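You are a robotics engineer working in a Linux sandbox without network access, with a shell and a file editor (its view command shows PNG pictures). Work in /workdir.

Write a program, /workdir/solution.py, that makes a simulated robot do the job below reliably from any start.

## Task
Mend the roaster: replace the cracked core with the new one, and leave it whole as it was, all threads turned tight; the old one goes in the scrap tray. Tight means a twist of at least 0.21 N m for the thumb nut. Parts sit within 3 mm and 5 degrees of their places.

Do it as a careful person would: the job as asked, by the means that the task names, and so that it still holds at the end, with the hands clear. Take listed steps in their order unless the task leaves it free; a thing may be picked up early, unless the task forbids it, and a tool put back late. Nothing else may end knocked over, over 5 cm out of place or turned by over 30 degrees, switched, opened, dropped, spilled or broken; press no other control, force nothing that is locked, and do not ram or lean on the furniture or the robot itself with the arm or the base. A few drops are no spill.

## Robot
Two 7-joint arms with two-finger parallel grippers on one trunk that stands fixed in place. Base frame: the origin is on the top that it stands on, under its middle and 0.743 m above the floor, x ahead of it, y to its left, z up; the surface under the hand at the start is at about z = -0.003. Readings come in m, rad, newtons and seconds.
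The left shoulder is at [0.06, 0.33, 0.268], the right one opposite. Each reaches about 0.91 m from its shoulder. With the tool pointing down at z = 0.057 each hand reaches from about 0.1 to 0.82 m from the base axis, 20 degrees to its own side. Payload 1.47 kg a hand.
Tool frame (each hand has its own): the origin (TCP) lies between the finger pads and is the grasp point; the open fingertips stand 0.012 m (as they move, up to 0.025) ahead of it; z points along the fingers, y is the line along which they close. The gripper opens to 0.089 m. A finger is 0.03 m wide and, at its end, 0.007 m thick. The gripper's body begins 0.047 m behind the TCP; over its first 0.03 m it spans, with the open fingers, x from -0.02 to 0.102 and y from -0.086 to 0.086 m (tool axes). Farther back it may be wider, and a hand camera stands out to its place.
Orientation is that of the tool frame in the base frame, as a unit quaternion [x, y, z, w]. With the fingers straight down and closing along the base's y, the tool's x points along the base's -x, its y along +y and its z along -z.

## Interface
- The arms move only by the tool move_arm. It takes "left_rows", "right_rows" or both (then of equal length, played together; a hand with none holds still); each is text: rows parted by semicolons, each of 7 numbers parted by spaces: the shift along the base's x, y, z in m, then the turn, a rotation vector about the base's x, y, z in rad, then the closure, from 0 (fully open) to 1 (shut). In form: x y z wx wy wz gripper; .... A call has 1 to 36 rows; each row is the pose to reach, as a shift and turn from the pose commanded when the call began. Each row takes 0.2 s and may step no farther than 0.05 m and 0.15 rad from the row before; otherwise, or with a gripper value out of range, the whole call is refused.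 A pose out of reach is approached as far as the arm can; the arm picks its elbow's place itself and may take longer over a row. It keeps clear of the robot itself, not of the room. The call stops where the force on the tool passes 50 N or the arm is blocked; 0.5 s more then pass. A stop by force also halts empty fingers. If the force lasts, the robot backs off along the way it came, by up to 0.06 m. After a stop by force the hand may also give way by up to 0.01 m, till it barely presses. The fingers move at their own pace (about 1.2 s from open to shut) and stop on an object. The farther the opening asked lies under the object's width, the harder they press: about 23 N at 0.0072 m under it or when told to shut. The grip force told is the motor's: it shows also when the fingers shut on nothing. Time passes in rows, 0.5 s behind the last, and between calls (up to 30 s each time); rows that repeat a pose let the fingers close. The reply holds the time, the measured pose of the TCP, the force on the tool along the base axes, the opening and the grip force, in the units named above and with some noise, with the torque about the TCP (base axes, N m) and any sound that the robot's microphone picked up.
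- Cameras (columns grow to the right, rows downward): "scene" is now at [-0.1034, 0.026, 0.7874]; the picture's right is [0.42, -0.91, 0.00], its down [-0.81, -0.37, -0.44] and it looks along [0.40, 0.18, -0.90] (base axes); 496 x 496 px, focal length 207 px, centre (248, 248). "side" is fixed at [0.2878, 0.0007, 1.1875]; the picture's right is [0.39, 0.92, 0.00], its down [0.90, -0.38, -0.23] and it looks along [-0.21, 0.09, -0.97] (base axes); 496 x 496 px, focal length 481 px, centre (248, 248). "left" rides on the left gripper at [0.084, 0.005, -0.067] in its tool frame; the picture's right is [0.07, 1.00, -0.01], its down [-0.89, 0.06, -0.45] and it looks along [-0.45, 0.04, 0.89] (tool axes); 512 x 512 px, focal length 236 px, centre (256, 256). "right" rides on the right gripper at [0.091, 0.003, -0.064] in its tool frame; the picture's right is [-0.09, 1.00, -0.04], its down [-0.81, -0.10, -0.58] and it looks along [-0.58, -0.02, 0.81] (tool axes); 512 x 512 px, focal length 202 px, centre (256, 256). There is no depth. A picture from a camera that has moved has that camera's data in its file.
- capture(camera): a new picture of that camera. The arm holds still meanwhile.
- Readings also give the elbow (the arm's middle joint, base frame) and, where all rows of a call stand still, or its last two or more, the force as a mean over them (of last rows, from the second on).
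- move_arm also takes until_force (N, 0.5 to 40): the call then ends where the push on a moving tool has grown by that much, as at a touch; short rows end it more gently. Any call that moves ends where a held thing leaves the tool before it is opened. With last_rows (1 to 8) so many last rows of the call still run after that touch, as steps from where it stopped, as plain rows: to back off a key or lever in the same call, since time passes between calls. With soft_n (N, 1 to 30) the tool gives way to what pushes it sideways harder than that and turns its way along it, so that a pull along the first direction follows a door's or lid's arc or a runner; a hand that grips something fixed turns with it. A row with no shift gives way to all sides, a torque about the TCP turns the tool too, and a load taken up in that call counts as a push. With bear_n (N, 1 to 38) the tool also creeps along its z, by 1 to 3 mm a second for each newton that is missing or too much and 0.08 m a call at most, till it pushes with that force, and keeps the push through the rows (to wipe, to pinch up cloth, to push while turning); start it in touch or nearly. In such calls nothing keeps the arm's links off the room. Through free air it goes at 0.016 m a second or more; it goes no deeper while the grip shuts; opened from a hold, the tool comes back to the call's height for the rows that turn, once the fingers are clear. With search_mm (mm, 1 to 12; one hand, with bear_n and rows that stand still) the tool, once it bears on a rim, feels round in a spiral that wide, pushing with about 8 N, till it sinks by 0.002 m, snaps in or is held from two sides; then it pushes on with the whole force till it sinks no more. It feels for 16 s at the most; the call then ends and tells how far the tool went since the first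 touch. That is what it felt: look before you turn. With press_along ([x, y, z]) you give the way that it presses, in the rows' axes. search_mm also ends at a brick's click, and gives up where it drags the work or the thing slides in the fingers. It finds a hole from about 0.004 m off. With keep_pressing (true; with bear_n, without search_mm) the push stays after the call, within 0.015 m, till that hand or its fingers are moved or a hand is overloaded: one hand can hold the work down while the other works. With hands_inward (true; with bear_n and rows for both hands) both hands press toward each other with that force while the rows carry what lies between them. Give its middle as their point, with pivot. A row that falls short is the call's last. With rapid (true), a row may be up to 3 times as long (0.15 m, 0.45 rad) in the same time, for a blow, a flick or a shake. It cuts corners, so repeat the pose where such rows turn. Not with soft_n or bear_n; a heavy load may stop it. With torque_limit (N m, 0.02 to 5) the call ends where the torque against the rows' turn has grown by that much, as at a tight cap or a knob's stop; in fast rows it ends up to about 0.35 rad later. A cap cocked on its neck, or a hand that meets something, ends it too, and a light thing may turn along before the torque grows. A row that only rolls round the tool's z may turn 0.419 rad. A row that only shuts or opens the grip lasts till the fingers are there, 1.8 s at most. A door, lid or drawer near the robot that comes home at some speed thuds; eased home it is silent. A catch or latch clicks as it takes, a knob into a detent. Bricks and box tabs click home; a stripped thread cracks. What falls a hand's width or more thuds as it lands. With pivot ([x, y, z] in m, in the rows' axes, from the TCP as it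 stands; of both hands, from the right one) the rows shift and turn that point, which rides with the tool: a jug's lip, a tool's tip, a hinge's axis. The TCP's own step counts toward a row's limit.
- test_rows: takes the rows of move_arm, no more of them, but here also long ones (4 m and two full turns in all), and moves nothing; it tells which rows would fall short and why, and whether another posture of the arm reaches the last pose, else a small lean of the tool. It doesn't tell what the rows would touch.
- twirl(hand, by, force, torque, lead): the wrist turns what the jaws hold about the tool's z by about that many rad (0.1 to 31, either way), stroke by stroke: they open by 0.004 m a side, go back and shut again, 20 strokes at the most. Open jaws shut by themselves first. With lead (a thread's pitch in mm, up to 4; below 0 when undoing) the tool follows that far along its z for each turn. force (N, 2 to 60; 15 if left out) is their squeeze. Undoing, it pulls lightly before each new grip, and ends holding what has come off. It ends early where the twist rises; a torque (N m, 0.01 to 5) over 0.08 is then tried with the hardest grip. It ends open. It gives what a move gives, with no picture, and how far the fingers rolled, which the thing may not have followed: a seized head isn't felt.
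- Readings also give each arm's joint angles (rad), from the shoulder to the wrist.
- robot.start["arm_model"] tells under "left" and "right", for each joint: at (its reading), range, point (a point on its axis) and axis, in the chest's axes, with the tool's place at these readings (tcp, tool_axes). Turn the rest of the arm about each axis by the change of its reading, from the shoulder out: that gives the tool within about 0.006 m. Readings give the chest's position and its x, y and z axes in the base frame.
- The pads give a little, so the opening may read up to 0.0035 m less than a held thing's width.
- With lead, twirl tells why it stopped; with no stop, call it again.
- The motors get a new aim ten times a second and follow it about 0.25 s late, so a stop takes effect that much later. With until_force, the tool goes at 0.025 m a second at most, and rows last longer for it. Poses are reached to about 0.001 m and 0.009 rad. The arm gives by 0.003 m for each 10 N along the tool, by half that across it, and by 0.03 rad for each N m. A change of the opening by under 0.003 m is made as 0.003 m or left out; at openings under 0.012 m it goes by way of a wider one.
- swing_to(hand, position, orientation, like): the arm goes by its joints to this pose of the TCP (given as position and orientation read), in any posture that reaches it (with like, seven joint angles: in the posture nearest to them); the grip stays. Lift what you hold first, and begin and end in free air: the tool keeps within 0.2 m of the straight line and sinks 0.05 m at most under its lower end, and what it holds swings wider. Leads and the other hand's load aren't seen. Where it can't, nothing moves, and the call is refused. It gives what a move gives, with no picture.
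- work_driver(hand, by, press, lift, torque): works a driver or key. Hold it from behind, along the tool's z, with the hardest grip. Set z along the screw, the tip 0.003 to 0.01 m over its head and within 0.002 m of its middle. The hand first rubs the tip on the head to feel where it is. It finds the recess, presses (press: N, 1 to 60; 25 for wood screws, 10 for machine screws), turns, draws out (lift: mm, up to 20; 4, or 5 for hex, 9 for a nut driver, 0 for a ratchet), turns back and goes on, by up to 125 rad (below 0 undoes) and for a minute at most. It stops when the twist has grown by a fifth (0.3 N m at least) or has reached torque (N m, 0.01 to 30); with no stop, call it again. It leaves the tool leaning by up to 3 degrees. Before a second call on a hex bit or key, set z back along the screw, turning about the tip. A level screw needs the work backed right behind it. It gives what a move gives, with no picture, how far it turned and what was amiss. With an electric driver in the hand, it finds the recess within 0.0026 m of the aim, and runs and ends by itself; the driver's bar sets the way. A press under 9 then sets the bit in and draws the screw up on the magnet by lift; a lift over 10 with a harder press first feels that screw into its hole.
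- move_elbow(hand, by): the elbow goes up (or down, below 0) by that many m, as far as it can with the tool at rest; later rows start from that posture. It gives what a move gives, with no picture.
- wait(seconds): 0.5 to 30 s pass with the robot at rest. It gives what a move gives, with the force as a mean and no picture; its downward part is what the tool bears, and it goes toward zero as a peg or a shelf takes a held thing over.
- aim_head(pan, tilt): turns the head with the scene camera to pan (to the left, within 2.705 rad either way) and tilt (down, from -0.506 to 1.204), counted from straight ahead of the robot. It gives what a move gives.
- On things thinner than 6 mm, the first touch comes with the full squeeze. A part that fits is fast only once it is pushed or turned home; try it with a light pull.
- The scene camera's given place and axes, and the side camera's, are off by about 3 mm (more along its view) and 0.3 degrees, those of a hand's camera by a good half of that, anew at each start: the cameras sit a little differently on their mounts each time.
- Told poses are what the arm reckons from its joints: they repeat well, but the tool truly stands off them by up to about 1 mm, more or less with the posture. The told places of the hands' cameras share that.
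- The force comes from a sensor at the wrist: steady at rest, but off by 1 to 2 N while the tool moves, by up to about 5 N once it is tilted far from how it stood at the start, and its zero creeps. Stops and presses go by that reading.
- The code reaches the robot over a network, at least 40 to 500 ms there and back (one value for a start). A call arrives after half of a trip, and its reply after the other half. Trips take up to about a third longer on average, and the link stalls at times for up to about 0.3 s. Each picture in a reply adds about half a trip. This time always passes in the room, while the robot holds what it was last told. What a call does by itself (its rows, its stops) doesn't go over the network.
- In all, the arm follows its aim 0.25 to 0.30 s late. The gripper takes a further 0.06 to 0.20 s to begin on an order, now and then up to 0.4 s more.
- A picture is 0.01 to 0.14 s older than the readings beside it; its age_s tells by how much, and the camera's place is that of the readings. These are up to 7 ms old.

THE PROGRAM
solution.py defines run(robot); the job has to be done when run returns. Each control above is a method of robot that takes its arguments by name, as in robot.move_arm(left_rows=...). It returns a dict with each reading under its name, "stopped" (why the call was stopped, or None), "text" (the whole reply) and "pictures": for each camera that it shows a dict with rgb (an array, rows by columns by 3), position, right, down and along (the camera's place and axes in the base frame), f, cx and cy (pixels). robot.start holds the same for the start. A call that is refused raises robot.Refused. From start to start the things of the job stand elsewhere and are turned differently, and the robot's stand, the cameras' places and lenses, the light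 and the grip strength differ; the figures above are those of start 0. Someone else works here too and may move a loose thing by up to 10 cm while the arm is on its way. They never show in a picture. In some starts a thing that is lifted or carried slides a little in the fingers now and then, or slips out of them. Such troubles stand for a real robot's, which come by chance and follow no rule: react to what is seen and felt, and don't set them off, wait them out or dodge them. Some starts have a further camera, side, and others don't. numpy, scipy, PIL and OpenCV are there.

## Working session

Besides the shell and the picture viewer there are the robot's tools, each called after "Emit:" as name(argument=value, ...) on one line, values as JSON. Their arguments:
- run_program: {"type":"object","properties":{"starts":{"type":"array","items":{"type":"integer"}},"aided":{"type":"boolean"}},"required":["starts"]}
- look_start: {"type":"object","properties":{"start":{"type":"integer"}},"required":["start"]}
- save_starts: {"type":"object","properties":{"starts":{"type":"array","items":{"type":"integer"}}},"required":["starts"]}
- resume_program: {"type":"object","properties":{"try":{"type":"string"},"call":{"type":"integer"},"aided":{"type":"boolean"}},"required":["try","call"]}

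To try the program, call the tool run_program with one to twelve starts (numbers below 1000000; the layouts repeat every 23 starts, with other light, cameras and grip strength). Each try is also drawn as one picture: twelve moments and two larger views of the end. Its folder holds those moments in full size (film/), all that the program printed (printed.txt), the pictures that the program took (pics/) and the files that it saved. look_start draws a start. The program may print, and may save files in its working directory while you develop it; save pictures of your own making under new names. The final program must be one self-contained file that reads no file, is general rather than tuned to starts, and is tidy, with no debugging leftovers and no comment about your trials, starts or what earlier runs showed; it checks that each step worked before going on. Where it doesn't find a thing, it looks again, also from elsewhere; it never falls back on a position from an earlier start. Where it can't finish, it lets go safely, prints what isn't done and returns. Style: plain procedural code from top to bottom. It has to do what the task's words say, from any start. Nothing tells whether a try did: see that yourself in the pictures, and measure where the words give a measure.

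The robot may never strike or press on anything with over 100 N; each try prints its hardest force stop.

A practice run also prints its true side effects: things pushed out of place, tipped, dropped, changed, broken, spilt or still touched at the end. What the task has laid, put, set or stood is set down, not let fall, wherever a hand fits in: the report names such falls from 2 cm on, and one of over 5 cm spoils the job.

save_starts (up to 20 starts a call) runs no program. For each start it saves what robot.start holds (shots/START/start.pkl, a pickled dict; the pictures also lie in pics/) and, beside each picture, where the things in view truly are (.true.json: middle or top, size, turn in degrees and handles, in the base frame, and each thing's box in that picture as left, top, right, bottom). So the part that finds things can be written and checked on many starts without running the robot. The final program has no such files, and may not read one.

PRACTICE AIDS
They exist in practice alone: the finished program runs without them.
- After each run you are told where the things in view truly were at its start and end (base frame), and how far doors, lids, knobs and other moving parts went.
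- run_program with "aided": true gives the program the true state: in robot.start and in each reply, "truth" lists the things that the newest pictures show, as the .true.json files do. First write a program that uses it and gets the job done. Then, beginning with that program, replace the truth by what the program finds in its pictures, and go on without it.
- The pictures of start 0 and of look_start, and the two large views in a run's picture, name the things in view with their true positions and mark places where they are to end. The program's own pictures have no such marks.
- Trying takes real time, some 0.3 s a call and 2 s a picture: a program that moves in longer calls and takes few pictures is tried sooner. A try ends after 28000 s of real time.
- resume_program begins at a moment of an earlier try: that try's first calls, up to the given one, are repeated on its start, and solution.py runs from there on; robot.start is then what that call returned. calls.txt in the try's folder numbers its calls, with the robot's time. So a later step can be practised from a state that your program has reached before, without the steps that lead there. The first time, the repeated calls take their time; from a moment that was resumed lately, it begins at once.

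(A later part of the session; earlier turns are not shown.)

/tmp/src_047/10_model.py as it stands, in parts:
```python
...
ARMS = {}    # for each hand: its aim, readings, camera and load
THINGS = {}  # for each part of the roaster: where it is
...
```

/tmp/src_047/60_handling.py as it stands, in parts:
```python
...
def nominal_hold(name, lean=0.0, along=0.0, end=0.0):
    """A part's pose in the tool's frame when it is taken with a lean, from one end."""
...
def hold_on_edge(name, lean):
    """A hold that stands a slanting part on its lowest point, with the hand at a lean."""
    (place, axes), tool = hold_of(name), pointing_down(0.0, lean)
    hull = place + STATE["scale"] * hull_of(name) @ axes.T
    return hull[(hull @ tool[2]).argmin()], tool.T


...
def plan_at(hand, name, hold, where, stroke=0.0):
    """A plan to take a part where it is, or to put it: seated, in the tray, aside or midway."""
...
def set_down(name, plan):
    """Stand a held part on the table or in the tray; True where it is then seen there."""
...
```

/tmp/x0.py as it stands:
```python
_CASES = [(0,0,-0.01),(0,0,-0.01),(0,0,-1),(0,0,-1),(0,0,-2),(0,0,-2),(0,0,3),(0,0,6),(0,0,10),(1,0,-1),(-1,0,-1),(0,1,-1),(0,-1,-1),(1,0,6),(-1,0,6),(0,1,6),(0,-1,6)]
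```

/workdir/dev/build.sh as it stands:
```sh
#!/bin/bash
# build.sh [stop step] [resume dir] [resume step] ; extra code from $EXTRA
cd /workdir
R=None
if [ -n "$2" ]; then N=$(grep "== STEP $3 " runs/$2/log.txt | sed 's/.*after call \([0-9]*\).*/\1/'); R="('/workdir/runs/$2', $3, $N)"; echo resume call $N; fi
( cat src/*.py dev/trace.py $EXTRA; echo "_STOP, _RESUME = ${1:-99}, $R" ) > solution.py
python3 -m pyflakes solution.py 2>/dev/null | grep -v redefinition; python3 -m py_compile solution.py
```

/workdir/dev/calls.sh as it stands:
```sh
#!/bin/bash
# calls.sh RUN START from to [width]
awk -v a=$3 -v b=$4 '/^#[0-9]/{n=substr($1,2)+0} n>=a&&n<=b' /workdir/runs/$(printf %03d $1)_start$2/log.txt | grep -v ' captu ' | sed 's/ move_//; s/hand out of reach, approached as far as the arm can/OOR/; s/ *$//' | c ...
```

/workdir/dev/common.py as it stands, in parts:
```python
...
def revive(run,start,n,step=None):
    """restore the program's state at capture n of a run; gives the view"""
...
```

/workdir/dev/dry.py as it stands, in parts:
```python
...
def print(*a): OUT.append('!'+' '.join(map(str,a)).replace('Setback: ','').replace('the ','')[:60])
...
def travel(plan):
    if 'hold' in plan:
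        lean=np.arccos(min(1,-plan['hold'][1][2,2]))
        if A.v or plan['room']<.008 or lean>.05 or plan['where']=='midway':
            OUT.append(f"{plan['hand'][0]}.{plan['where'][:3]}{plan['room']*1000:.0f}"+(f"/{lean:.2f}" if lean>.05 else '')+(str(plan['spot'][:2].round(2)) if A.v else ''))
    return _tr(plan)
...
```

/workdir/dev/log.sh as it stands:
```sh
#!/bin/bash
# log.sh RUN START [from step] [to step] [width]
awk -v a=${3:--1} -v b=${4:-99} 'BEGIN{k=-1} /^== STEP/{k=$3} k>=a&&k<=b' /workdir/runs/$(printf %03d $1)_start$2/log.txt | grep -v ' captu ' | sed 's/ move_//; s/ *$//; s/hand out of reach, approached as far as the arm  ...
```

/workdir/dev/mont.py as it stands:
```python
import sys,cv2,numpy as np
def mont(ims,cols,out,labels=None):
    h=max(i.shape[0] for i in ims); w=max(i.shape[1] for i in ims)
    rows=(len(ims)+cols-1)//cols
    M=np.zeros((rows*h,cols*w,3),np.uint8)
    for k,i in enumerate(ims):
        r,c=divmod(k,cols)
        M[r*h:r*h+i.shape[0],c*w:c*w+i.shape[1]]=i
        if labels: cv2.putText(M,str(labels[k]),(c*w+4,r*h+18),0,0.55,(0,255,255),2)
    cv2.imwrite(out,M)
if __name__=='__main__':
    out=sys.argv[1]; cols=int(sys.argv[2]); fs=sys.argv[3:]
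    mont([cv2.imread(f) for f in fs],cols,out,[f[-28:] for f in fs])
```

```bash
cd /workdir && cat dev/nip.sh; dev/nip.sh 48 82 | cut -c1-900; dev/nip.sh 47 88 | cut -c1-900;  dev/nip.sh 47 70 | cut -c1-900; cat src/40_room.py | sed -n '/^def spot_tray/,$p'; dev/calls.sh 48 82 866 888 120
```

```text
#!/bin/bash
# compact nip log
dev/log.sh $1 $2 ${3:-12} 15 140 | python3 -c "
import sys,re
out=''
for l in sys.stdin:
    l=l.rstrip()
    if l.startswith('==') or 'Setback' in l or 'done' in l.lower(): out+='\n'+l[:90]+'\n'
    elif 'twist' in l: out+=' '+l.split()[1][1:] if l.split()[1][0]=='0' else ' '+l.split()[1]
    elif l.strip().startswith('true'): out+='('+','.join(re.findall(r\"nut', (-?\d+)\",l))+')'
    elif 'torqu' in l: out+='\n run z'+l.split(']')[0].split(',')[-1]+' '+re.search(r'Mz\S+',l).group(0)+(' T' if 'TORQUE' in l else '')+' |'
    elif re.search(r'g0.03\d*/0',l): out+=' /' if not out.endswith('/') else ''
print(out)"

== STEP 12 first nut tight after call 613 t 969.8 scale 1.0626 table -0.0058
 /
 run z0.2049 Mz-0.06 T | / .07 .05 .14 .10 .11 .10 .12 .15 .14 .14 .06 .07 .07 .04 .08 .06 .12 .06 .08 .08 .11 .10 .10 /
 run z0.2043 Mz-0.03 T | / .13 .08 .10 .13 .11 .13 .14 .09 .11 .11 -0.02 .12 .16 .21 .21 .24 .23 .29 .32 .17 .13 .12 .13 /
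== STEP 13 second nut tight after call 685 t 1038.8 scale 1.0626 table -0.0058
 /
 run z0.2059 Mz0.05 T | / .02 .20 .26 .23 .25 .17 .15 .13 .12 .05 .03 -0.05 .22 .26 .24 .21 .14 .12 .13 .04 .07 /
== STEP 14 first nut tight after call 721 t 1075.1 scale 1.0626 table -0.0058
 / .06 .09 .09 .08 .14 .10 .15 .17 .17 .17 .14 .13 .11 .10 .07 .06 .01 .05 -0.07 .08 .17 .21 .21 / .19 .20 .22 .07 .12 .17 .12 .06 .04 .03 -0.04 .08 .23 .19 .17 .15 .03 .11 .05 .02 .01 -0.07 .06 / -0.09 .18 .24 .24 .19 .19 .13 .15 .07 .11 .02 .05 -0.01 .20 .20 .21 .23 .21 .17 .10 .09 .07 .08 / .03 -0.01 -0.03 .10 .21 .20 .15 .17 .13 .09 .07 .05 -0.02 -0.01 .15 .24 .28 .16 .13 .11 .09 .06 .02 /
== STEP 15 lid seated after call 836 t 1178.3 scale 1.0626 table -0.0058
 /
Setback: the scrap tray cannot be made out.
 /
Done: the roaster is mended.

== END t 1258.1


== STEP 12 second nut snug after call 426 t 826.2 scale 0.9656 table -0.0059
 /
 run z0.1868 Mz0.04 | / -0.02 .03 -0.01 .01 .03 .02 /
 run z0.186 Mz-0.15 T | / .15 .14 .13 .13 .14 .10 .09 .07 .02 .13 .15 .19 .22 /
== STEP 13 first nut tight after call 475 t 896.0 scale 0.9656 table -0.0059
 /
 run z0.1853 Mz-0.14 T | / .14 .12 .10 .07 .01 .17 .19 .19 .18 .23 .21 .26 .28 .25 .31 .21 .18 .18 .13 .12 .10 .08 -0.00 /
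== STEP 14 second nut tight after call 514 t 953.2 scale 0.9656 table -0.0059
 /
 run z0.186 Mz-0.01 T | / .21 .20 .08 .09 .07 .10 .10 .03 .21 .24 .24 .22 .20 .17 .17 .13 .10 .09 .05 .20 .28 .25 .24 /
== STEP 15 first nut tight after call 553 t 1007.6 scale 0.9656 table -0.0059
 / .18 .26 .23 .21 .19 .15 .14 .11 .07 .03 .11 .18 .31 .19 .21 .19 .15 .13 .10 .08 .03 .15 .20 /
Done: the roaster is mended.

== END t 1070.4


== STEP 12 second nut snug after call 1196 t 1640.2 scale 0.9513 table -0.0081
 /
 run z0.1809 Mz-0.07 T | / .15 .14 .19 .18 /
== STEP 13 first nut tight after call 1221 t 1673.6 scale 0.9513 table -0.0081
 /
 run z0.1858 Mz-0.04 | /
 run z0.1859 Mz-0.05 | /
 run z0.1854 Mz0.0 | /
 run z0.1853 Mz-0.02 | /
 run z0.1854 Mz-0.03 | /
 run z0.1845 Mz-0.05 | /
 run z0.1849 Mz-0.01 | /
 run z0.1851 Mz-0.01 | /
 run z0.1847 Mz0.05 | /
 run z0.1851 Mz-0.15 T | / .22 .29 .19 .16 .12 .09 .09 .00 -0.02 .05 .08 / .18 .23 .17 .13 .15 .08 .08 .07 .01 .01 .10 / .11 .14 .25 .16 .14 .12 .06 .06 .02 -0.02 .08 /
== STEP 14 second nut tight after call 1323 t 1796.9 scale 0.9513 table -0.0081
 /
 run z0.1808 Mz-0.09 T | / .01 .15 .19 .27 .22 .26 .24 .14 .14 .11 .06 .06 .12 .21 .34 .29 .23 .20 .17 .12 .10 .05 .06 /
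== STEP 15 first nut tight after call 1364 t 1845.8 scale 0.9513 table -0.0081
 / .11 .22 .28 .18 .18 .16 .11 .08 -0.01 .01 .00 / .10 .14 .28 .09 .14 .15 .12 .10 .05 -0.03 -0.05 /
Done: the roaster is mended.

== END t 1917.3

def spot_tray(view):
    """Find the blue scrap tray in a picture."""
    floor, rim = (flat_tones(view, STATE["table"] + z) for z in (TRAY_FLOOR, TRAY_RIM))
    table = table_tone(floor)
    blueness = np.minimum(*((flat - 0.35 * table) @ [0.0, -1.0, 1.0] for flat in (floor, rim)))
    blue = (blueness > 0.24) & (floor[..., 0] > table[0] - 1.5) & STATE["top"]
    pieces = ndimage.label(opened(blue, 0.008))[0]
    for piece in 1 + np.argsort(-np.bincount(pieces.ravel())[1:])[:3]:
        cells = GRID[pieces == piece].astype(np.float32)
        middle, size, turn = cv2.minAreaRect(cells)
        if 0.1 < min(size) and max(size) < 0.21 and len(cells) * CELL ** 2 > 0.4 * np.prod(size):
            SHAPES["tray"] = [block(middle, STATE["table"] + TRAY_RIM, 0.015, *size, np.radians(turn))]
            STATE["tray"] = at_height(middle, STATE["table"] + TRAY_FLOOR)
            return True
    return False
#866 1221.6 l [0.2269,-0.1139,0.2801] y-1.57 F[-0.8,-0.3,0.5] Mz0.03 g0.0384/0
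   fit base+ seated 0.62 d[0.1,1.1,1.] true [0.172, -0.162] -106.0 z0.1
   fit base+ seated 0.62 d[0.,0.,0.] true [0.172, -0.162] -106.0 z0.1
   fit base+ seated 0.60 d[-0.,0.,1.1] true [0.172, -0.162] -106.0 z0.2
   fit base+ seated 0.59 d[0.,0.,0.] true [0.172, -0.162] -106.0 z0.2
   fit yoke seated 0.73 d[0.,0.,-0.5] err[-0.1,1.,-0.1] tilt 0/0.0
   sits yoke True [0.5,0.1,-1.2]
   fit base+ seated 0.76 d[-0.,-0.3,0.7] true [0.172, -0.162] -106.0 z-0.2
   fit lid seated 0.86 d[0.1,0.5,0.9] err[-0.,0.6,1.2] tilt 0/0.0
   sits lid True [0.5,1.,0.7]
   fit base+ seated 0.78 d[-0.,0.,0.7] true [0.172, -0.162] -106.0 z-0.1
   fit first nut seated 0.85 d[-0.,-0.4,0.2] err[-0.6,-0.2,-0.1] tilt 0/0.0
   sits first nut True [0.2,-0.2,-0.2]
   fit base+ seated 0.78 d[-0.,-0.,0.7] true [0.172, -0.162] -106.0 z-0.1
   fit second nut seated 0.90 d[0.1,0.1,0.3] err[0.1,0.3,-0.4] tilt 0/0.0
   sits second nut True [-0.4,0.4,-0.5]
  plan right None room 0.025
#868 1225.7 swing l [0.3754,0.0441,0.4205] y-1.11 F[-0.7,-0.3,0.7] Mz0.02 g0.0384/0 q[0.8,-0.13,-0.06,1.62,-0.01,1.65,-0
#869 1227.7 swing r [0.2539,-0.4347,0.2475] y0.09 F[-0.4,0.2,0.3] Mz0.01 g0.0439/0 q[0.41,-1.19,-0.59,2.66,-0.54,1.6,0.0
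#870 1229.8 swing r [0.1138,-0.5733,0.2804] y-0.78 F[-0.2,0.3,0.5] Mz0.01 g0.0439/0 q[0.07,-1.39,-0.71,2.46,-0.75,1.91,0
#872 1232.0 r [0.1839,-0.5032,0.2799] y-0.78 F[-0.1,0.,0.5] Mz0.01 g0.0439/0
Setback: the scrap tray cannot be made out.
  plan left None room 0.025
#874 1234.7 swing r [-0.03,-0.1551,0.3692] y0.60 F[-0.1,0.5,0.5] Mz0.01 g0.0439/0 q[0.98,-1.15,0.43,2.31,0.41,1.92,0.71]
#875 1237.5 swing r [-0.2347,-0.5211,0.3043] y2.19 F[-0.6,0.3,0.6] Mz0.01 g0.0439/0 q[2.05,-1.25,0.89,2.14,0.9,1.91,0.63
#876 1239.7 swing l [0.1283,-0.1927,0.2799] y-1.57 F[-0.7,-0.3,0.7] Mz0.02 g0.0384/0 q[1.13,0.18,0.35,1.69,-0.06,1.29,-0
#878 1241.9 l [0.2272,-0.193,0.2801] y-1.57 F[-1.,-0.6,0.8] Mz0.03 g0.0384/0
   fit base+ seated 0.80 d[-0.1,-0.1,0.6] true [0.172, -0.162] -106.0 z-0.2
   fit base+ seated 0.83 d[-0.,0.,0.6] true [0.172, -0.162] -106.0 z-0.3
   fit yoke seated 0.68 d[0.,-0.1,0.4] err[-0.3,0.6,-0.2] tilt 0/0.0
   sits yoke True [0.5,-0.1,-0.7]
   fit base+ seated 0.79 d[-0.,0.,0.6] true [0.172, -0.162] -106.0 z-0.2
   fit lid seated 0.84 d[0.,-0.,-0.1] err[-0.2,0.6,1.] tilt 0/0.0
   sits lid True [0.6,0.9,0.6]
   fit base+ seated 0.79 d[-0.,-0.,0.6] true [0.172, -0.162] -106.0 z-0.2
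   fit first nut seated 0.86 d[0.1,-0.,0.] err[-0.7,-0.2,-0.2] tilt 0/0.0
   sits first nut True [0.3,-0.2,-0.2]
   fit base+ seated 0.78 d[0.,0.1,0.6] true [0.172, -0.162] -106.0 z-0.3
   fit second nut seated 0.92 d[0.,-0.1,-0.] err[0.,0.1,-0.5] tilt 0/0.0
   sits second nut True [-0.4,0.1,-0.5]
  plan right None room 0.025
#880 1245.5 swing l [0.3716,0.0284,0.4353] y-1.03 F[-0.3,-0.4,0.7] Mz0.03 g0.0384/0 q[0.7,-0.09,0.06,1.54,0.01,1.69,-0.2
#881 1248.5 swing r [0.0225,-0.1795,0.3766] y-0.54 F[-0.4,0.1,0.2] Mz0.0 g0.0439/0 q[0.85,-1.2,0.31,2.33,0.32,1.98,1.64]
#882 1251.4 swing r [0.1778,-0.4678,0.3201] y-3.14 F[-0.2,0.2,0.3] Mz0.01 g0.0439/0 q[-0.34,-1.11,-0.25,2.52,-0.23,1.71,
#883 1252.4 swing r [0.1777,-0.4669,0.2801] y3.14 F[-0.4,0.2,0.4] Mz0.01 g0.0439/0 q[-0.36,-1.16,-0.28,2.65,-0.26,1.63,2
#885 1253.8 r [0.1775,-0.5678,0.2794] y3.14 F[-0.3,0.5,0.5] Mz0.02 g0.0439/0
   find cracked core True [0.1508,-0.5357,-0.0011] err[0.8,0.3,-0.1] tilt 0/0.0
#887 1257.0 l [0.3713,0.0287,0.5052] y-1.03 F[-0.5,-0.3,0.3] Mz0.03 g0.0384/0
#888 1258.1 r [0.1781,-0.5672,0.3497] y-3.14 F[-0.4,0.3,0.3] Mz0.01 g0.0439/0
Done: the roaster is mended.
== END t 1258.1
```

```bash
cd /workdir && for f in runs/03[3-9]_*/log.txt runs/04*/log.txt; do n=$(grep -c "== STEP" $f); l=$(grep "== LOST" $f | head -2 | cut -c9-130 | tr '\n' ';'); [ -n "$l" ] && echo "$(echo $f | cut -d/ -f2) steps$n $(grep -c '^Done' $f) $l"; done | cut -c1-260; echo; for f in runs/03[3-9]_*/log.txt runs/04*/log.txt; do grep -q "== STEP 0 " $f && grep -q "== STEP 10 " $f && echo x; done | wc -l
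```

```text
033_start2 steps1 0 first nut [0.34,-0.31,0.085] [([0.163, -0.076, 0.168], 0), ([0.34, -0.311, 0.093], 0)];
033_start5 steps1 0 first nut [0.122,-0.209,0.181] [([0.113, -0.082, 0.165], 0), ([0.121, -0.209, 0.187], 90)];
036_start0 steps16 1 second nut [0.229,0.005,0.07] [([0.158, 0.223, 0.176], 0), ([0.229, 0.005, 0.005], 0)];
036_start4 steps16 1 jacket [0.27,0.279,-0.006] [([0.24, 0.368, 0.076], 0)];
039_start31 steps11 0 yoke [0.178,0.153,0.302] [([0.176, 0.142, 0.184], 8)];yoke [0.314,0.335,0.071] [([0.31, 0.335, -0.001], 0)];
039_start33 steps11 0 yoke [0.231,0.138,0.188] [([0.23, 0.138, 0.169], 0)];
041_start40 steps10 0 lid [0.226,-0.525,-0.008] [([0.239, -0.456, 0.01], 0)];
042_start40 steps7 0 lid [0.226,-0.525,-0.008] [([0.24, -0.456, 0.01], 0)];
043_start42 steps12 0 second nut [0.17,-0.188,0.169] [([0.211, -0.053, 0.167], 0), ([0.026, -0.253, 0.001], 180)];second nut [0.026,-0.255,-0.005] [([0.211, -0.053, 0.167], 0), ([0.026, -0.253, 0.001], 180)];
043_start43 steps12 0 second nut [0.178,0.228,0.161] [([0.184, 0.222, 0.169], 0), ([0.178, 0.083, 0.17], 0)];second nut [0.183,0.222,0.219] [([0.182, 0.227, 0.169], 0), ([0.178, 0.089, 0.17], 0)];
045_start52 steps8 0 jacket [0.428,-0.23,0.341] [([0.587, -0.043, 0.05], 89)];
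045_start54 steps12 0 jacket [0.415,0.405,-0.008] [([0.402, 0.481, 0.072], 0)];
045_start57 steps12 0 second nut [0.218,-0.011,0.207] [([0.25, -0.011, 0.003], 41), ([0.185, -0.192, 0.18], 0)];
045_start60 steps12 0 yoke [0.426,-0.53,-0.003] [([0.476, -0.495, 0.004], 0)];lid [0.324,0.01,0.083] [([0.333, 0.043, 0.017], 0)];
045_start63 steps12 0 lid [-0.054,-0.174,-0.009] [([-0.035, -0.23, 0.01], 0)];
046_start56 steps16 1 second nut [0.21,0.21,0.176] [([0.21, 0.211, 0.184], 0), ([0.249, 0.065, 0.184], 0)];
047_start75 steps16 1 second nut [0.186,0.201,0.215] [([0.186, 0.202, 0.219], 1), ([0.33, 0.215, -0.001], 0)];cracked core [0.196,0.131,0.121] [([0.195, 0.131, 0.079], 0)];

46
```

```bash
cd /workdir && cat dev/x_lay.py dev/x_drop.py; dev/log.sh 43 42 11 11 150 | grep -n "LOST" | head -3;  dev/log.sh 43 42 11 11 150 | sed -n '/LOST/,$p' | grep -v "captu\|swing" | head -70
```

```text
def _lay(name, turn, height):
    PLAIN_STYLES.reverse()
    try: persist(lambda: (pick(name, 'aside') if name in THINGS else advance(name, 'aside')) or THINGS.get(name, {}).get('where') in ARMS)
    finally: PLAIN_STYLES.reverse()
    hand = THINGS[name]['where']; arm = ARMS[hand]; back = arm['aim'], arm['aimed tool']
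    move(hand, arm['aim'], about(arm['tool'][:, 1] * turn) @ arm['aimed tool'])
    lower(hand, on_part(name, hull_of(name))[:, 2].min() - STATE['table'] - height, 0.005)
    lose(name); move(hand, gap=arm['gap'] + 0.015); rise(hand, 0.07); move(hand, *back)
def _settled(name):
    if name in THINGS and THINGS[name]['where'] == 'loose' and tilt_of(name) < 0.1: return True
    return advance(name, 'aside')
def do_step(k):
    for name, turn, flip in _LAYS:
        print('== DROP', name, turn, flip); k += 1; _pk.dump(_state(), open('step%02d.pkl' % k, 'wb')); print(f"== STEP {k} x x after call {_N[0]} t")
        try: _lay(name, turn, 0.004)
        except (Setback, KeyError) as e: print('== drop failed', e); break
        if flip:
            persist(lambda: advance(name, 'aside') or name in THINGS)
            m = middle_of(name); p, a = pose_of(name); R = about(UP * np.pi); set_pose(name, m + R @ (p - m), R @ a)
        ok = persist(_settled, name); print('== RECOVERED', ok, _err(name))
        if not ok: break
    raise SystemExit
_RNG = np.random.default_rng(_SEED)
def _drop(name, lean, height):
    PLAIN_STYLES.reverse()
    try: persist(lambda: (pick(name, 'aside') if name in THINGS else advance(name, 'aside')) or THINGS.get(name, {}).get('where') in ARMS)
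    finally: PLAIN_STYLES.reverse()
    hand = THINGS[name]['where']; arm = ARMS[hand]
    move(hand, arm['aim'] + UP * (height - 0.09), about(arm['tool'][:, 1] * lean) @ arm['aimed tool'])
    lose(name); move(hand, gap=FULL_GAP); move(hand, arm['aim'] + UP * 0.08, about(-arm['tool'][:, 1] * lean) @ arm['aimed tool']); move(hand, gap=0.014)
def _settled(name):
    if name in THINGS and THINGS[name]['where'] == 'loose' and tilt_of(name) < 0.1: return True
    return advance(name, 'aside')
def do_step(k):
    for name, count in _DROPS:
        for i in range(count):
            print('== DROP', name, i); k += 1; _pk.dump(_state(), open('step%02d.pkl' % k, 'wb')); print(f"== STEP {k} x x after call {_N[0]} t")
            try: _drop(name, _RNG.uniform(0.6, 0.95), _RNG.uniform(0.05, 0.08))
            except (Setback, KeyError) as e: print('== drop failed', e); break
            ok = persist(_settled, name); print('== RECOVERED', ok, _err(name))
            if not ok: break
    raise SystemExit
49:== LOST second nut [0.17,-0.188,0.169] [([0.211, -0.053, 0.167], 0), ([0.026, -0.253, 0.001], 180)]
51:== LOST second nut [0.026,-0.255,-0.005] [([0.211, -0.053, 0.167], 0), ([0.026, -0.253, 0.001], 180)]
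83:== LOST second nut [0.026,-0.257,0.014] []
== LOST second nut [0.17,-0.188,0.169] [([0.211, -0.053, 0.167], 0), ([0.026, -0.253, 0.001], 180)]
   find second nut True [0.0263,-0.2548,-0.0051] err[0.3,-1.8,0.9] tilt 180/0.0
== LOST second nut [0.026,-0.255,-0.005] [([0.211, -0.053, 0.167], 0), ([0.026, -0.253, 0.001], 180)]
Setback: no hand can get at the second nut.
  plan right None room 0.025
#430 725.8 r [-0.0204,-0.1705,0.2696] y1.57 F[0.1,1.1,-0.8] Mz0.0 g0.034/0
   find second nut True [0.0253,-0.2505,-0.0054] err[-0.7,2.5,0.6] tilt 180/0.0
   fit second nut loose 0.65 d[-0.,-0.2,-1.] err[-0.8,2.2,-0.4] tilt 180/0.0
   fallen second nut None  err[-0.9,1.8,18.4] tilt 180/178.1
  plan left loose room 0.003 lean 2.74 stroke 0.0 [0.025,-0.251,0.012]
   fit second nut loose 0.77 d[0.6,-1.6,0.1] err[-0.3,0.2,18.5] tilt 180/179.5
#437 746.7 l [0.0216,-0.2363,0.0788] y1.76 F[0.4,-0.1,-0.7] Mz0.04 g0.0383/0
   fit second nut loose 0.74 d[0.2,-0.8,-1.1] err[-0.1,-0.7,17.4] tilt 180/179.4
#439 748.0 l [0.022,-0.2367,0.0772] y1.76 F[-0.2,-0.3,-0.6] Mz0.07 g0.0383/0
#440 751.4 l [0.0227,-0.2366,0.025] y1.76 F[-0.5,-0.5,-0.1] Mz0.11 g0.0383/0 until=3.0
#441 753.1 l [0.0217,-0.2383,0.0296] y1.76 F[-0.4,-0.3,3.] Mz0.09 g0.0/22
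Setback: the fingers did not close on the second nut.
#442 755.1 l [0.0217,-0.2379,0.0296] y1.76 F[-0.4,-0.2,-0.4] Mz0.09 g0.014/0
#443 757.2 l [0.0221,-0.2361,0.0559] y1.76 F[-0.2,-0.7,-0.8] Mz0.07 g0.014/0 until=9.0
#444 762.0 l cpu3.5 [0.0222,-0.236,0.0557] y1.76 F[-0.4,-0.3,-0.5] Mz0.08 g0.0381/0
  plan left loose room 0.001 lean 2.73 stroke 0.0 [0.026,-0.254,0.011]
   fit second nut loose 0.71 d[0.5,-3.8,2.1]
#449 768.0 l [0.022,-0.2397,0.087] y1.77 F[-0.3,-0.2,-0.9] Mz0.08 g0.0381/0   {'left OOR': "row 1 (row 1: the arm would meet the robot's body; short b
Setback: the left arm falls short.
== LOST second nut [0.026,-0.257,0.014] []
Setback: no hand can get at the second nut.
  plan right None room 0.025
#456 789.6 r [-0.0264,-0.214,0.2696] y2.36 F[0.3,0.8,-0.8] Mz0.01 g0.034/0
   find second nut True [0.0249,-0.2582,-0.0054]
   fit second nut loose 0.70 d[0.2,-0.2,-1.3]
   fallen second nut None
== LOST second nut [0.025,-0.258,0.013] []
Setback: no hand can get at the second nut.
  plan right None room 0.025
#460 810.4 r [-0.0199,-0.1699,0.2699] y1.57 F[0.3,0.7,-0.7] Mz-0.01 g0.034/0
   find second nut True [0.0261,-0.2573,-0.0055]
   fit second nut loose 0.66 d[0.1,-0.4,-1.4]
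   fallen second nut None
== LOST second nut [0.026,-0.261,0.006] []
Setback: no hand can get at the second nut.
  plan left None room 0.025
#465 833.4 l [-0.0273,-0.1915,0.2693] y1.97 F[-0.6,-0.2,-0.7] Mz0.06 g0.0381/0
   find second nut True [0.0268,-0.2598,-0.0054]
   fit second nut loose 0.68 d[0.1,-0.2,-1.2]
   fallen second nut None
== LOST second nut [0.027,-0.261,0.01] []
Setback: no hand can get at the second nut.
#467 851.4 l cpu16.6 [-0.0271,-0.1913,0.3392] y1.96 F[-0.2,-0.9,-0.3] Mz0.06 g0.0381/0
#468 853.3 r [-0.2629,-0.4387,0.3717] y2.78 F[0.3,0.7,-0.7] Mz0.0 g0.034/0
Not done: fit the second nut; run the second nut home; tighten the first nut; tighten the second nut; tighten the first nut.
== END t 853.3
```

```bash
cd /workdir && echo "_LAYS = [('first nut', 1.4, 0), ('first nut', 1.4, 1)]" > /tmp/x0.py; EXTRA="/tmp/x0.py dev/x_lay.py" dev/build.sh 99 047_start81 2
```

```text
resume call 125
```

Emit:
resume_program(try="047_start81", call=125, aided=true)

```text
start 81: the program ran to its end; ended at 236 s after 12 calls; force stops 0; side effects: spare nut is still touched; picture: runs/049_start81/film.png
truly, at the start (base frame, m): roaster base middle [0.201, -0.105, 0.093], turned -60.0 degrees; new core middle [0.092, 0.145, 0.061], turned -135.0 degrees; roaster jacket middle [0.206, -0.102, 0.114], turned -60.0 degrees; clamp yoke middle [0.206, -0.102, 0.174], turned -60.0 degrees; roaster lid middle [0.206, -0.102, 0.214], turned -60.0 degrees; thumb nut middle [0.167, -0.033, 0.188], turned -60.0 degrees; thumb nut middle [0.246, -0.171, 0.188], turned -60.0 degrees; scrap tray top [0.14, -0.494, -0.002], turned -91.0 degrees; leaflet middle [0.484, -0.097, 0.131], turned -85.0 degrees
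truly, at the end (base frame, m): roaster base middle [0.201, -0.105, 0.093], turned -60.0 degrees; new core middle [0.092, 0.145, 0.061], turned -135.0 degrees; roaster jacket middle [0.206, -0.102, 0.114], turned -60.0 degrees; clamp yoke middle [0.206, -0.102, 0.174], turned -60.0 degrees; roaster lid middle [0.206, -0.102, 0.214], turned -60.0 degrees; thumb nut middle [0.186, 0.075, 0.002], turned 105.0 degrees; thumb nut middle [0.263, 0.061, 0.057], turned -60.0 degrees; scrap tray top [0.14, -0.494, -0.002], turned -91.0 degrees; leaflet middle [0.494, -0.094, 0.131], turned -86.0 degrees; wire basket middle [0.513, 0.306, 0.056], turned -145.0 degrees; scrap tray middle [0.14, -0.494, 0.009], turned -91.0 degrees
```

```bash
cd /workdir && cut -c1-220 runs/049_start81/log.txt | tail -8
```

```text
#131 223.9 move_ l [0.2804,0.0543,0.0528] y2.75 F[0.1,-0.7,0.] Mz0.0 g0.038/0   
#132 226.1 move_ l [0.2806,0.0534,0.0243] y2.75 F[0.1,-0.4,0.2] Mz-0.01 g0.038/0 until=3.0  
#133 227.4 move_ l [0.281,0.0538,0.0243] y2.75 F[-0.1,-0.4,0.4] Mz-0.03 g0.0288/28   
#134 228.5 move_ l [0.2809,0.0539,0.03] y2.75 F[-0.1,-0.8,-0.4] Mz0.01 g0.0288/28 err[-0.4,-0.2,-0.1]t0/0.1 until=9.0  
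#135 230.1 move_ l [0.2807,0.0542,0.1149] y2.75 F[-0.1,-0.8,-0.5] Mz0.02 g0.0288/28 err[0.4,0.1,-0.2]t0/0.1   
#136 232.8 move_ l [0.2813,0.0534,0.1144] y2.74 F[0.7,-0.6,-0.5] Mz0.06 g0.0288/28 err[-7.4,3.5,15.7]t80/80.2   
#137 235.5 move_ l [0.2816,0.0529,0.0708] y2.75 F[0.8,-0.8,-0.5] Mz0.03 g0.0288/28 err[-8.,3.,16.]t80/80.1 until=3.0 stopped in row 11 (left hand): the arm was blocked (hand on something outside); the commanded pose is n
== drop failed the left arm was stopped in row 11 (left hand): the arm was blocked (hand on something outside); the commanded pose is now the measured one
```

```bash
cd /workdir && echo "_LAYS = [('first nut', 1.4, 1)]" > /tmp/x0.py; EXTRA="/tmp/x0.py dev/x_lay.py" dev/build.sh 99 019_start3 4
```

```text
resume call 203
```

Emit:
resume_program(try="019_start3", call=203, aided=true)

```text
start 3: the program ran to its end; ended at 402 s after 12 calls; force stops 1, the hardest at 50 N; side effects: spare nut is still touched; picture: runs/050_start3/film.png
truly, at the start (base frame, m): roaster base middle [0.187, -0.129, 0.091], turned -65.0 degrees; new core middle [0.052, 0.123, 0.061], turned -75.0 degrees; roaster jacket middle [0.193, -0.127, 0.111], turned -65.0 degrees; clamp yoke middle [0.193, -0.127, 0.167], turned -65.0 degrees; roaster lid middle [0.193, -0.127, 0.205], turned -65.0 degrees; thumb nut middle [0.16, -0.059, 0.181], turned -65.0 degrees; thumb nut middle [0.225, -0.194, 0.181], turned -65.0 degrees; scrap tray top [0.157, -0.508, 0.001], turned -80.0 degrees; leaflet middle [0.451, -0.252, 0.122], turned -97.0 degrees; scrap tray middle [0.157, -0.508, 0.011], turned -80.0 degrees
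truly, at the end (base frame, m): roaster base middle [0.187, -0.129, 0.091], turned -65.0 degrees; new core middle [0.052, 0.123, 0.061], turned -75.0 degrees; roaster jacket middle [0.193, -0.127, 0.111], turned -65.0 degrees; clamp yoke middle [0.185, 0.065, 0.003], turned -135.0 degrees; roaster lid middle [0.296, 0.179, 0.016], turned -105.0 degrees; thumb nut middle [-0.004, -0.155, 0.005], turned 44.0 degrees; thumb nut middle [0.267, 0.035, 0.029], turned 116.0 degrees; cracked core middle [0.193, -0.127, 0.091], turned -65.0 degrees; scrap tray top [0.157, -0.508, 0.001], turned -80.0 degrees; wire basket middle [0.492, 0.239, 0.061], turned -105.0 degrees; leaflet middle [0.451, -0.252, 0.122], turned -97.0 degrees
```

```bash
cd /workdir && cut -c1-220 runs/050_start3/log.txt | tail -12; sed -n '30,256p' src/10_model.py
```

```text
   fit first nut loose 0.79 d[1.1,1.8,0.1] err[1.2,0.4,0.1] tilt 0/0.0
#207 386.6 move_ l [0.2862,0.0411,0.0556] y-2.75 F[0.3,-1.3,0.3] Mz0.08 g0.038/0   
#208 386.6 captu l   
   fit first nut loose 0.87 d[-0.,-0.,0.1] err[1.1,0.4,0.2] tilt 0/0.0
#209 388.1 move_ l [0.2867,0.042,0.0553] y-2.75 F[0.3,-1.,0.2] Mz0.07 g0.038/0   
#210 390.3 move_ l [0.2864,0.042,0.0285] y-2.75 F[0.2,-1.,0.1] Mz0.08 g0.038/0 until=3.0  
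#211 392.0 move_ l [0.2864,0.0421,0.0284] y-2.75 F[0.2,-1.,0.3] Mz0.08 g0.027/28   
#212 393.4 move_ l [0.2861,0.0424,0.0343] y-2.75 F[0.2,-1.,-0.4] Mz0.05 g0.027/28 err[1.9,0.4,0.1]t0/0.0 until=9.0  
#213 395.3 move_ l [0.2856,0.0416,0.1188] y-2.75 F[0.3,-0.9,-0.1] Mz0.06 g0.027/28 err[1.2,0.6,0.5]t0/0.3   
#214 398.2 move_ l [0.2869,0.0419,0.1184] y-2.75 F[-1.,0.4,-0.8] Mz0.09 g0.027/28 err[-6.9,-3.1,16.7]t80/80.4   
#215 402.2 move_ l [0.2864,0.0423,0.0418] y-2.74 F[-0.9,0.4,-0.6] Mz0.08 g0.027/28 err[-7.4,-3.4,16.8]t80/79.7 until=3.0 stopped in row 17 (left hand): the force on the tool passed its limit at 50 N (the readings are fro
== drop failed the left arm was stopped in row 17 (left hand): the force on the tool passed its limit at 50 N (the readings are from after the stop); the commanded pose is now the measured one
    return Rotation.from_matrix(second @ np.swapaxes(first, -1, -2)).as_rotvec()


def pointing_down(yaw, lean=0.0):
    """Tool axes with the fingers down and the camera toward yaw.

    A lean tips the hand about its closing line, the wrist toward the camera.
    """
    return about(UP * yaw) @ about([0.0, lean, 0.0]) @ np.diag([1.0, -1.0, -1.0])


def heading(angle):
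    return np.array([np.cos(angle), np.sin(angle), 0.0])


def bearing(vector):
    return np.arctan2(vector[1], vector[0])


def wrapped(angle, period=2 * np.pi):
    return (angle + period / 2) % period - period / 2


def at_height(point, z):
    return np.array([point[0], point[1], z])


def apart(first, second):
    """The level distance between two points."""
    return np.hypot(first[0] - second[0], first[1] - second[1])


# --------------------------------------------------------------- arm model

SIDE = {"left": 1.0, "right": -1.0}
OTHER = {"left": "right", "right": "left"}
FULL_GAP = 0.0887
FLANGE_TO_TCP = 0.1498
JOINT_STEPS = np.array([[0, 0, 0], [0, 0, 0], [0, 0, 0.293], [0.0525, 0, 0],
                        [-0.0775, 0, 0.3425], [0, 0, 0], [-0.076, 0, 0.097]])
JOINT_WEIGHTS = np.array([1.0, 1.2, 0.8, 0.8, 0.4, 0.4, 0.3])
# Balls (link, x, y, z, radius) round the right arm; the left is its mirror image.
LINK_BALLS = np.array([
    [0, 0, 0, -0.24, 0.064], [0, -0.06, 0, -0.235, 0.03], [0, 0, 0, -0.18, 0.06],
    [0, 0, 0, -0.11, 0.05], [1, 0, 0, -0.085, 0.05], [1, 0, 0, -0.002, 0.06],
    [2, 0, 0.04, 0, 0.053], [2, 0, 0.072, 0, 0.055], [2, 0, 0.075, 0.06, 0.05],
    [2, 0, 0.07, 0.115, 0.052], [2, 0, 0.03, 0.115, 0.05], [2, 0, 0, 0.105, 0.048],
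    [2, 0, 0, 0.16, 0.047], [3, 0, 0, -0.085, 0.047], [3, 0.01, 0.01, -0.04, 0.048],
    [3, 0.0525, 0.025, 0, 0.052], [3, 0.0525, -0.02, 0, 0.048], [4, 0, -0.063, 0, 0.053],
    [4, -0.038, -0.063, 0.042, 0.048], [4, -0.0775, -0.063, 0.085, 0.051],
    [4, -0.0775, 0, 0.09, 0.046], [4, -0.0775, 0, 0.145, 0.044], [5, 0, 0, -0.145, 0.044],
    [5, 0, -0.025, -0.105, 0.038], [5, 0, -0.062, -0.055, 0.034], [5, 0, -0.05, 0, 0.048],
    [6, 0, 0.015, 0, 0.048], [6, -0.04, 0.01, 0.012, 0.044], [6, -0.076, 0, 0.015, 0.045],
    [6, -0.076, 0, 0.065, 0.04]])
# Where the balls of each section begin; the hand's follow the links'.
UPPER_ARM, FOREARM, WRIST, BERTH, BODY, FINGERS = 6, 14, 23, 30, 38, 45
SELF_MARGIN, SWING_MARGIN = 0.008, 0.02
ROOM_ENOUGH, AMPLE_ROOM = 0.006, 0.025  # beyond the margins
MAST_BALLS = np.array([[-0.01 - 0.145 * t, 0, 0.13 + 0.55 * t, 0.022]
                       for t in np.linspace(0, 1, 18)] + [[-0.135, 0, 0.8, 0.08]])


def chain(hand, joints):
    """Axes and origins of the eight links and the tool, for rows of joint angles."""
    joints = np.atleast_2d(joints)
    axes = np.empty((len(joints), 9, 3, 3))
    origins = np.empty((len(joints), 9, 3))
    axes[:, 0], origins[:, 0] = np.eye(3), ARMS[hand]["shoulder"]
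    for i in range(7):
        origins[:, i + 1] = origins[:, i] + axes[:, i] @ JOINT_STEPS[i]
        a, b, sign = (2, 0, 1.0) if i % 2 else (0, 1, -SIDE[hand])
        cos, sin = np.cos(joints[:, i, None]), np.sin(sign * joints[:, i, None])
        axes[:, i + 1] = axes[:, i]
        axes[:, i + 1, :, a] = cos * axes[:, i, :, a] + sin * axes[:, i, :, b]
        axes[:, i + 1, :, b] = cos * axes[:, i, :, b] - sin * axes[:, i, :, a]
    axes[:, 8] = axes[:, 7] * [-1, -1, 1]
    origins[:, 8] = origins[:, 7] + FLANGE_TO_TCP * axes[:, 7, :, 2]
    return axes, origins


def solve_joints(hand, joints, position, tool, steps):
    """Bring each row of joint angles to a pose by the least motion; also gives the miss."""
    joints = np.atleast_2d(joints)
    for step in range(steps + 1):
        axes, origins = chain(hand, joints)
        miss = np.c_[position - origins[:, 8], turn_between(axes[:, 8], tool)]
        if step == steps:
            break
        spins = -SIDE[hand] * axes[:, 1:8, :, 2]
        spins[:, 1::2] = axes[:, 2:8:2, :, 1]
        effects = np.concatenate([np.cross(spins, origins[:, 8:] - origins[:, 1:8]), spins], 2)
        normal = effects.transpose(0, 2, 1) @ effects + 1e-4 * np.eye(6)
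        change = (effects @ np.linalg.solve(normal, miss[..., None]))[..., 0]
        change /= np.maximum(1.0, 2.0 * np.abs(change).max(1, keepdims=True))
        joints = np.clip(joints + change, *ARMS[hand]["range"])
    return joints, np.linalg.norm(miss, axis=1)


def levelled(hand, joints):
    """Much the same postures, with the fingers down and the upper arm not quite upright."""
    joints = np.array(joints)
    joints[:, 1] = np.copysign(np.maximum(np.abs(joints[:, 1]), 0.09), joints[:, 1])
    down = -chain(hand, joints)[0][:, 4, 2]
    joints[:, 4] = -SIDE[hand] * np.arctan2(down[:, 1], down[:, 0])
    joints[:, 5] = np.arccos(np.clip(down[:, 2], -1, 1))
    return joints


def is_easy(joints):
    """Which postures are well away from the wrist's singularity and from a flipped shoulder."""
    return ((np.abs(joints[..., 2]) < 1.8) & (np.abs(joints[..., 4]) < 1.4)
            & (np.abs(joints[..., 5] - 1.15) < 0.9))


def random_postures(hand, count):
    low = [-2.95, -1.6, -1.8, 0.9, 0, 0, -2.9]
    high = [2.95, 1.3, 1.8, 3.05, 0, 0, 2.9]
    postures = levelled(hand, STATE["dice"].uniform(low, high, (count, 7)))
    return postures[is_easy(postures)]


def tip_reach(gap):
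    """How far the fingertips stand ahead of the TCP at an opening."""
    return np.sqrt(0.055 ** 2 - (gap / 2 - 0.0089) ** 2) - 0.030


def finger_balls(gap):
    """Balls round both sides of the gripper, from its body to the corners of the fingertips."""
    y, z = gap / 2, tip_reach(gap)
    side = np.array([[0, 0.024, -0.088, 0.034], [0, y / 2 + 0.043, -0.07, 0.022],
                     [0, y + 0.002, z - 0.03, 0.015], [0, y + 0.02, z - 0.06, 0.018],
                     [0.009, y + 0.003, z - 0.006, 0.006], [-0.009, y + 0.003, z - 0.006, 0.006]])
    return np.c_[side, side * [1, -1, 1, 1]].reshape(-1, 4)


def hand_balls(hand, gap):
    """Balls (x, y, z, radius) round the hand, in tool axes.

    The first eight are the berth that the robot keeps from itself, which is
    that of open fingers; then come the camera and the body, and last the fingers.
    """
    camera = ARMS[hand]["eye"] + [0.004, 0.0, -0.008]
    side = np.array([[0, 0.047, 0.017, 0.025], [0, 0.055, -0.054, 0.032], [0, 0.07, -0.071, 0.027]])
    return np.vstack([[-0.016, 0, -0.1, 0.06], [*camera, 0.028], side, side * [1, -1, 1, 1],
                      [*camera, 0.02], [0.065, 0, -0.095, 0.016], [0, 0, -0.128, 0.042], finger_balls(gap)])


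def arm_balls(hand, joints=None, outfit=None):
    """Centres and radii of the balls round an arm; the outfit is its hand and load."""
    joints = ARMS[hand]["joints"] if joints is None else joints
    outfit = outfit_of(hand) if outfit is None else outfit
    balls = np.vstack([LINK_BALLS * [1, 1, -SIDE[hand], 1, 1],
                       np.c_[np.full(len(outfit), 8), outfit]])
    links = balls[:, 0].astype(int)
    axes, origins = chain(hand, joints)
    centres = origins[:, links] + np.einsum("nkij,kj->nki", axes[:, links], balls[:, 1:4])
    return centres, balls[:, 4]


def load_balls(name, hold):
    """Balls round a part in tool axes, given its pose in the tool's frame."""
    load = STATE["scale"] * np.array(kind_of(name)["balls"])
    return np.c_[hold[0] + load[:, :3] @ hold[1].T, load[:, 3]]


def outfit_of(hand):
    return np.vstack([hand_balls(hand, ARMS[hand]["gap"])]
                     + [load_balls(name, hold_of(name)) for name in parts_that_are(hand)])


def block(centre, top, radius=0.0, length=0.0, width=0.0, yaw=0.0, foot=-1.0):
    """An upright box, grown by a radius; with no length or width it is a cylinder."""
    return [centre[0], centre[1], yaw, length / 2, width / 2, radius, foot, top]


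def block_distances(points, blocks):
    """The distance from each point to each block."""
    x, y, yaw, half_length, half_width, radius, foot, top = np.array(blocks, np.float32).T
    points = points.astype(np.float32)[..., None]
    dx, dy, z = points[..., 0, :] - x, points[..., 1, :] - y, points[..., 2, :]
    along = np.abs(dx * np.cos(yaw) + dy * np.sin(yaw)) - half_length
    across = np.abs(dy * np.cos(yaw) - dx * np.sin(yaw)) - half_width
    level = corner_distance(along, across) - radius
    return corner_distance(level, np.maximum(foot - z, z - top))


def corner_distance(first, second):
    outside = np.sqrt(np.maximum(first, 0) ** 2 + np.maximum(second, 0) ** 2)
    return outside + np.minimum(np.maximum(first, second), 0)


def ball_distances(centres, radii, others, other_radii):
    """For each posture, the least gap between its balls and some other balls."""
    gaps = (cdist(centres.reshape(-1, 3), others) - other_radii).min(1)
    return (gaps.reshape(centres.shape[:2]) - radii).min(1)


def obstacles(skip=()):
    """The blocks in the room, but for those that skip holds or names."""
    standing = {name: thing["blocks"] for name, thing in THINGS.items() if thing["where"] not in ARMS}
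    return [b for name, blocks in {**SHAPES, **standing}.items() if name not in skip
            for b in blocks if b not in skip]


def slack(hand, joints, outfit, skip=(), alone=False):
    """For each posture, the room to spare beyond the safety margins, in m.

    The fingers and their load may touch the things named in skip; alone
    leaves out the moving links of the other arm.
    """
    joints = np.atleast_2d(joints)
    centres, radii = arm_balls(hand, joints, outfit)
    gaps = []
    for part, left_out, margin in ((slice(UPPER_ARM, BERTH), (), 0.01), (slice(BODY, FINGERS), (), 0.003),
                                   (slice(FINGERS, None), skip, 0.003)):
        nearest = np.minimum(block_distances(centres[:, part], obstacles(left_out)).min(2),
                             clutter_distances(centres[:, part]))
        gaps.append((nearest - radii[part]).min(1) - margin)
    others, other_radii = arm_balls(OTHER[hand])
    fixed = np.vstack([np.c_[others[0], other_radii][:UPPER_ARM if alone else None], MAST_BALLS])
    gaps.append(ball_distances(centres[:, UPPER_ARM:], radii[UPPER_ARM:], fixed[:, :3], fixed[:, 3])
                - SELF_MARGIN)
    own = np.linalg.norm(centres[:, WRIST:, None] - centres[:, None, :FOREARM], axis=3)
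    gaps.append((own - radii[WRIST:, None] - radii[:FOREARM]).min((1, 2)) - SELF_MARGIN)
    low, high = ARMS[hand]["range"]
    gaps.append(0.15 * (np.minimum(joints - low, high - joints).min(1) - 0.08))
    return np.min(gaps, axis=0)
```

```bash
cd /workdir && python3 - <<'EOF'
s=open('dev/x_lay.py').read()
a=s.index("    hand = THINGS[name]['where']; arm"); b=s.index("def _settled")
s=s[:a]+"""    hand = THINGS[name]['where']
    plan = {**plan_at(hand, name, hold_on_edge(name, -1.05), 'midway'), 'on edge': True}
    travel(plan); set_down(name, plan)
"""+s[b:]
open('dev/x_lay.py','w').write(s)
EOF
echo "_LAYS = [('first nut', 1.4, 1), ('second nut', 1.4, 1)]" > /tmp/x0.py; EXTRA="/tmp/x0.py dev/x_lay.py" dev/build.sh 99 047_start81 2
```

```text
resume call 125
```

Emit:
resume_program(try="047_start81", call=125, aided=true)

```text
start 81: the program ran to its end; ended at 231 s after 10 calls; force stops 0; side effects: spare nut is still touched; picture: runs/051_start81/film.png
truly, at the start (base frame, m): roaster base middle [0.201, -0.105, 0.093], turned -60.0 degrees; new core middle [0.092, 0.145, 0.061], turned -135.0 degrees; roaster jacket middle [0.206, -0.102, 0.114], turned -60.0 degrees; clamp yoke middle [0.206, -0.102, 0.174], turned -60.0 degrees; roaster lid middle [0.206, -0.102, 0.214], turned -60.0 degrees; thumb nut middle [0.167, -0.033, 0.188], turned -60.0 degrees; thumb nut middle [0.246, -0.171, 0.188], turned -60.0 degrees; scrap tray top [0.14, -0.494, -0.002], turned -91.0 degrees; leaflet middle [0.484, -0.097, 0.131], turned -85.0 degrees
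truly, at the end (base frame, m): roaster base middle [0.201, -0.105, 0.093], turned -60.0 degrees; new core middle [0.092, 0.145, 0.061], turned -135.0 degrees; roaster jacket middle [0.206, -0.102, 0.114], turned -60.0 degrees; clamp yoke middle [0.206, -0.102, 0.174], turned -60.0 degrees; roaster lid middle [0.206, -0.102, 0.214], turned -60.0 degrees; thumb nut middle [0.186, 0.075, 0.002], turned 105.0 degrees; thumb nut middle [0.29, 0.05, 0.092], turned -30.0 degrees; scrap tray top [0.14, -0.494, -0.002], turned -91.0 degrees; leaflet middle [0.484, -0.097, 0.131], turned -85.0 degrees; wire basket middle [0.513, 0.306, 0.056], turned -145.0 degrees; scrap tray middle [0.14, -0.494, 0.009], turned -91.0 degrees
```

```bash
cd /workdir && tail -5 runs/051_start81/log.txt | cut -c1-200; cat > /tmp/t.py <<'EOF'
exec(open('/workdir/dev/common.py').read())
revive(47,81,0,2)
name='first nut'
for hand in ARMS:
  for hl in (0.45,):
    hold=nominal_hold(name,hl); ARMS[hand]['width']=.028
    old=THINGS[name]; THINGS[name]=dict(where=hand,place=hold[0],axes=hold[1],blocks=[])
    for lean in (-1.3,-1.15,-1.05,-0.9,-0.75):
        p=plan_at(hand,name,hold_on_edge(name,lean),'midway')
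        print(hand,hl,lean,p and (round(p['room'],4),p['spot']))
    THINGS[name]=old
EOF
python3 /tmp/t.py
```

```text
  File "solution.py", line 2526, in _lay
    plan = {**plan_at(hand, name, hold_on_edge(name, -1.05), 'midway'), 'on edge': True}
           ^^^^^^^^^^^^^^^^^^^^^^^^^^^^^^^^^^^^^^^^^^^^^^^^^^^^^^^^^^^^^^^^^^^^^^^^^^^^^
TypeError: 'NoneType' object is not a mapping

left 0.45 -1.3 None
left 0.45 -1.15 None
left 0.45 -1.05 None
left 0.45 -0.9 (np.float64(0.0136), array([ 0.28  ,  0.06  , -0.0056]))
left 0.45 -0.75 (np.float64(0.0099), array([ 0.28  ,  0.06  , -0.0056]))
right 0.45 -1.3 (np.float64(0.0081), array([ 0.295 , -0.235 , -0.0056]))
right 0.45 -1.15 (np.float64(0.0165), array([ 0.28  ,  0.06  , -0.0056]))
right 0.45 -1.05 (np.float64(0.02), array([ 0.28  ,  0.06  , -0.0056]))
right 0.45 -0.9 (np.float64(0.0155), array([ 0.28  ,  0.06  , -0.0056]))
right 0.45 -0.75 (np.float64(0.018), array([ 0.28  ,  0.06  , -0.0056]))
```

```bash
cd /workdir && sed -i "s/plan = {\*\*plan_at(hand, name, hold_on_edge(name, -1.05), 'midway'), 'on edge': True}/plan = {**next(filter(None, (plan_at(hand, name, hold_on_edge(name, l), 'midway') for l in (-1.05, -0.9, -0.75)))), 'on edge': True}/" dev/x_lay.py; EXTRA="/tmp/x0.py dev/x_lay.py" dev/build.sh 99 047_start81 2
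```

```text
resume call 125
```

Emit:
resume_program(try="047_start81", call=125, aided=true)

```text
start 81: the program ran to its end; ended at 543 s after 187 calls; force stops 0; side effects: none; picture: runs/052_start81/film.png
truly, at the start (base frame, m): roaster base middle [0.201, -0.105, 0.093], turned -60.0 degrees; new core middle [0.092, 0.145, 0.061], turned -135.0 degrees; roaster jacket middle [0.206, -0.102, 0.114], turned -60.0 degrees; clamp yoke middle [0.206, -0.102, 0.174], turned -60.0 degrees; roaster lid middle [0.206, -0.102, 0.214], turned -60.0 degrees; thumb nut middle [0.167, -0.033, 0.188], turned -60.0 degrees; thumb nut middle [0.246, -0.171, 0.188], turned -60.0 degrees; scrap tray top [0.14, -0.494, -0.002], turned -91.0 degrees; leaflet middle [0.484, -0.097, 0.131], turned -85.0 degrees
truly, at the end (base frame, m): roaster base middle [0.201, -0.105, 0.093], turned -60.0 degrees; new core middle [0.092, 0.145, 0.061], turned -135.0 degrees; roaster jacket middle [0.206, -0.102, 0.114], turned -60.0 degrees; clamp yoke middle [0.206, -0.102, 0.174], turned -60.0 degrees; roaster lid middle [0.206, -0.102, 0.214], turned -60.0 degrees; thumb nut middle [0.186, 0.075, 0.002], turned 105.0 degrees; thumb nut middle [0.278, 0.063, 0.008], turned 1.0 degrees; leaflet middle [0.484, -0.097, 0.131], turned -85.0 degrees; wire basket middle [0.513, 0.306, 0.056], turned -145.0 degrees
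```

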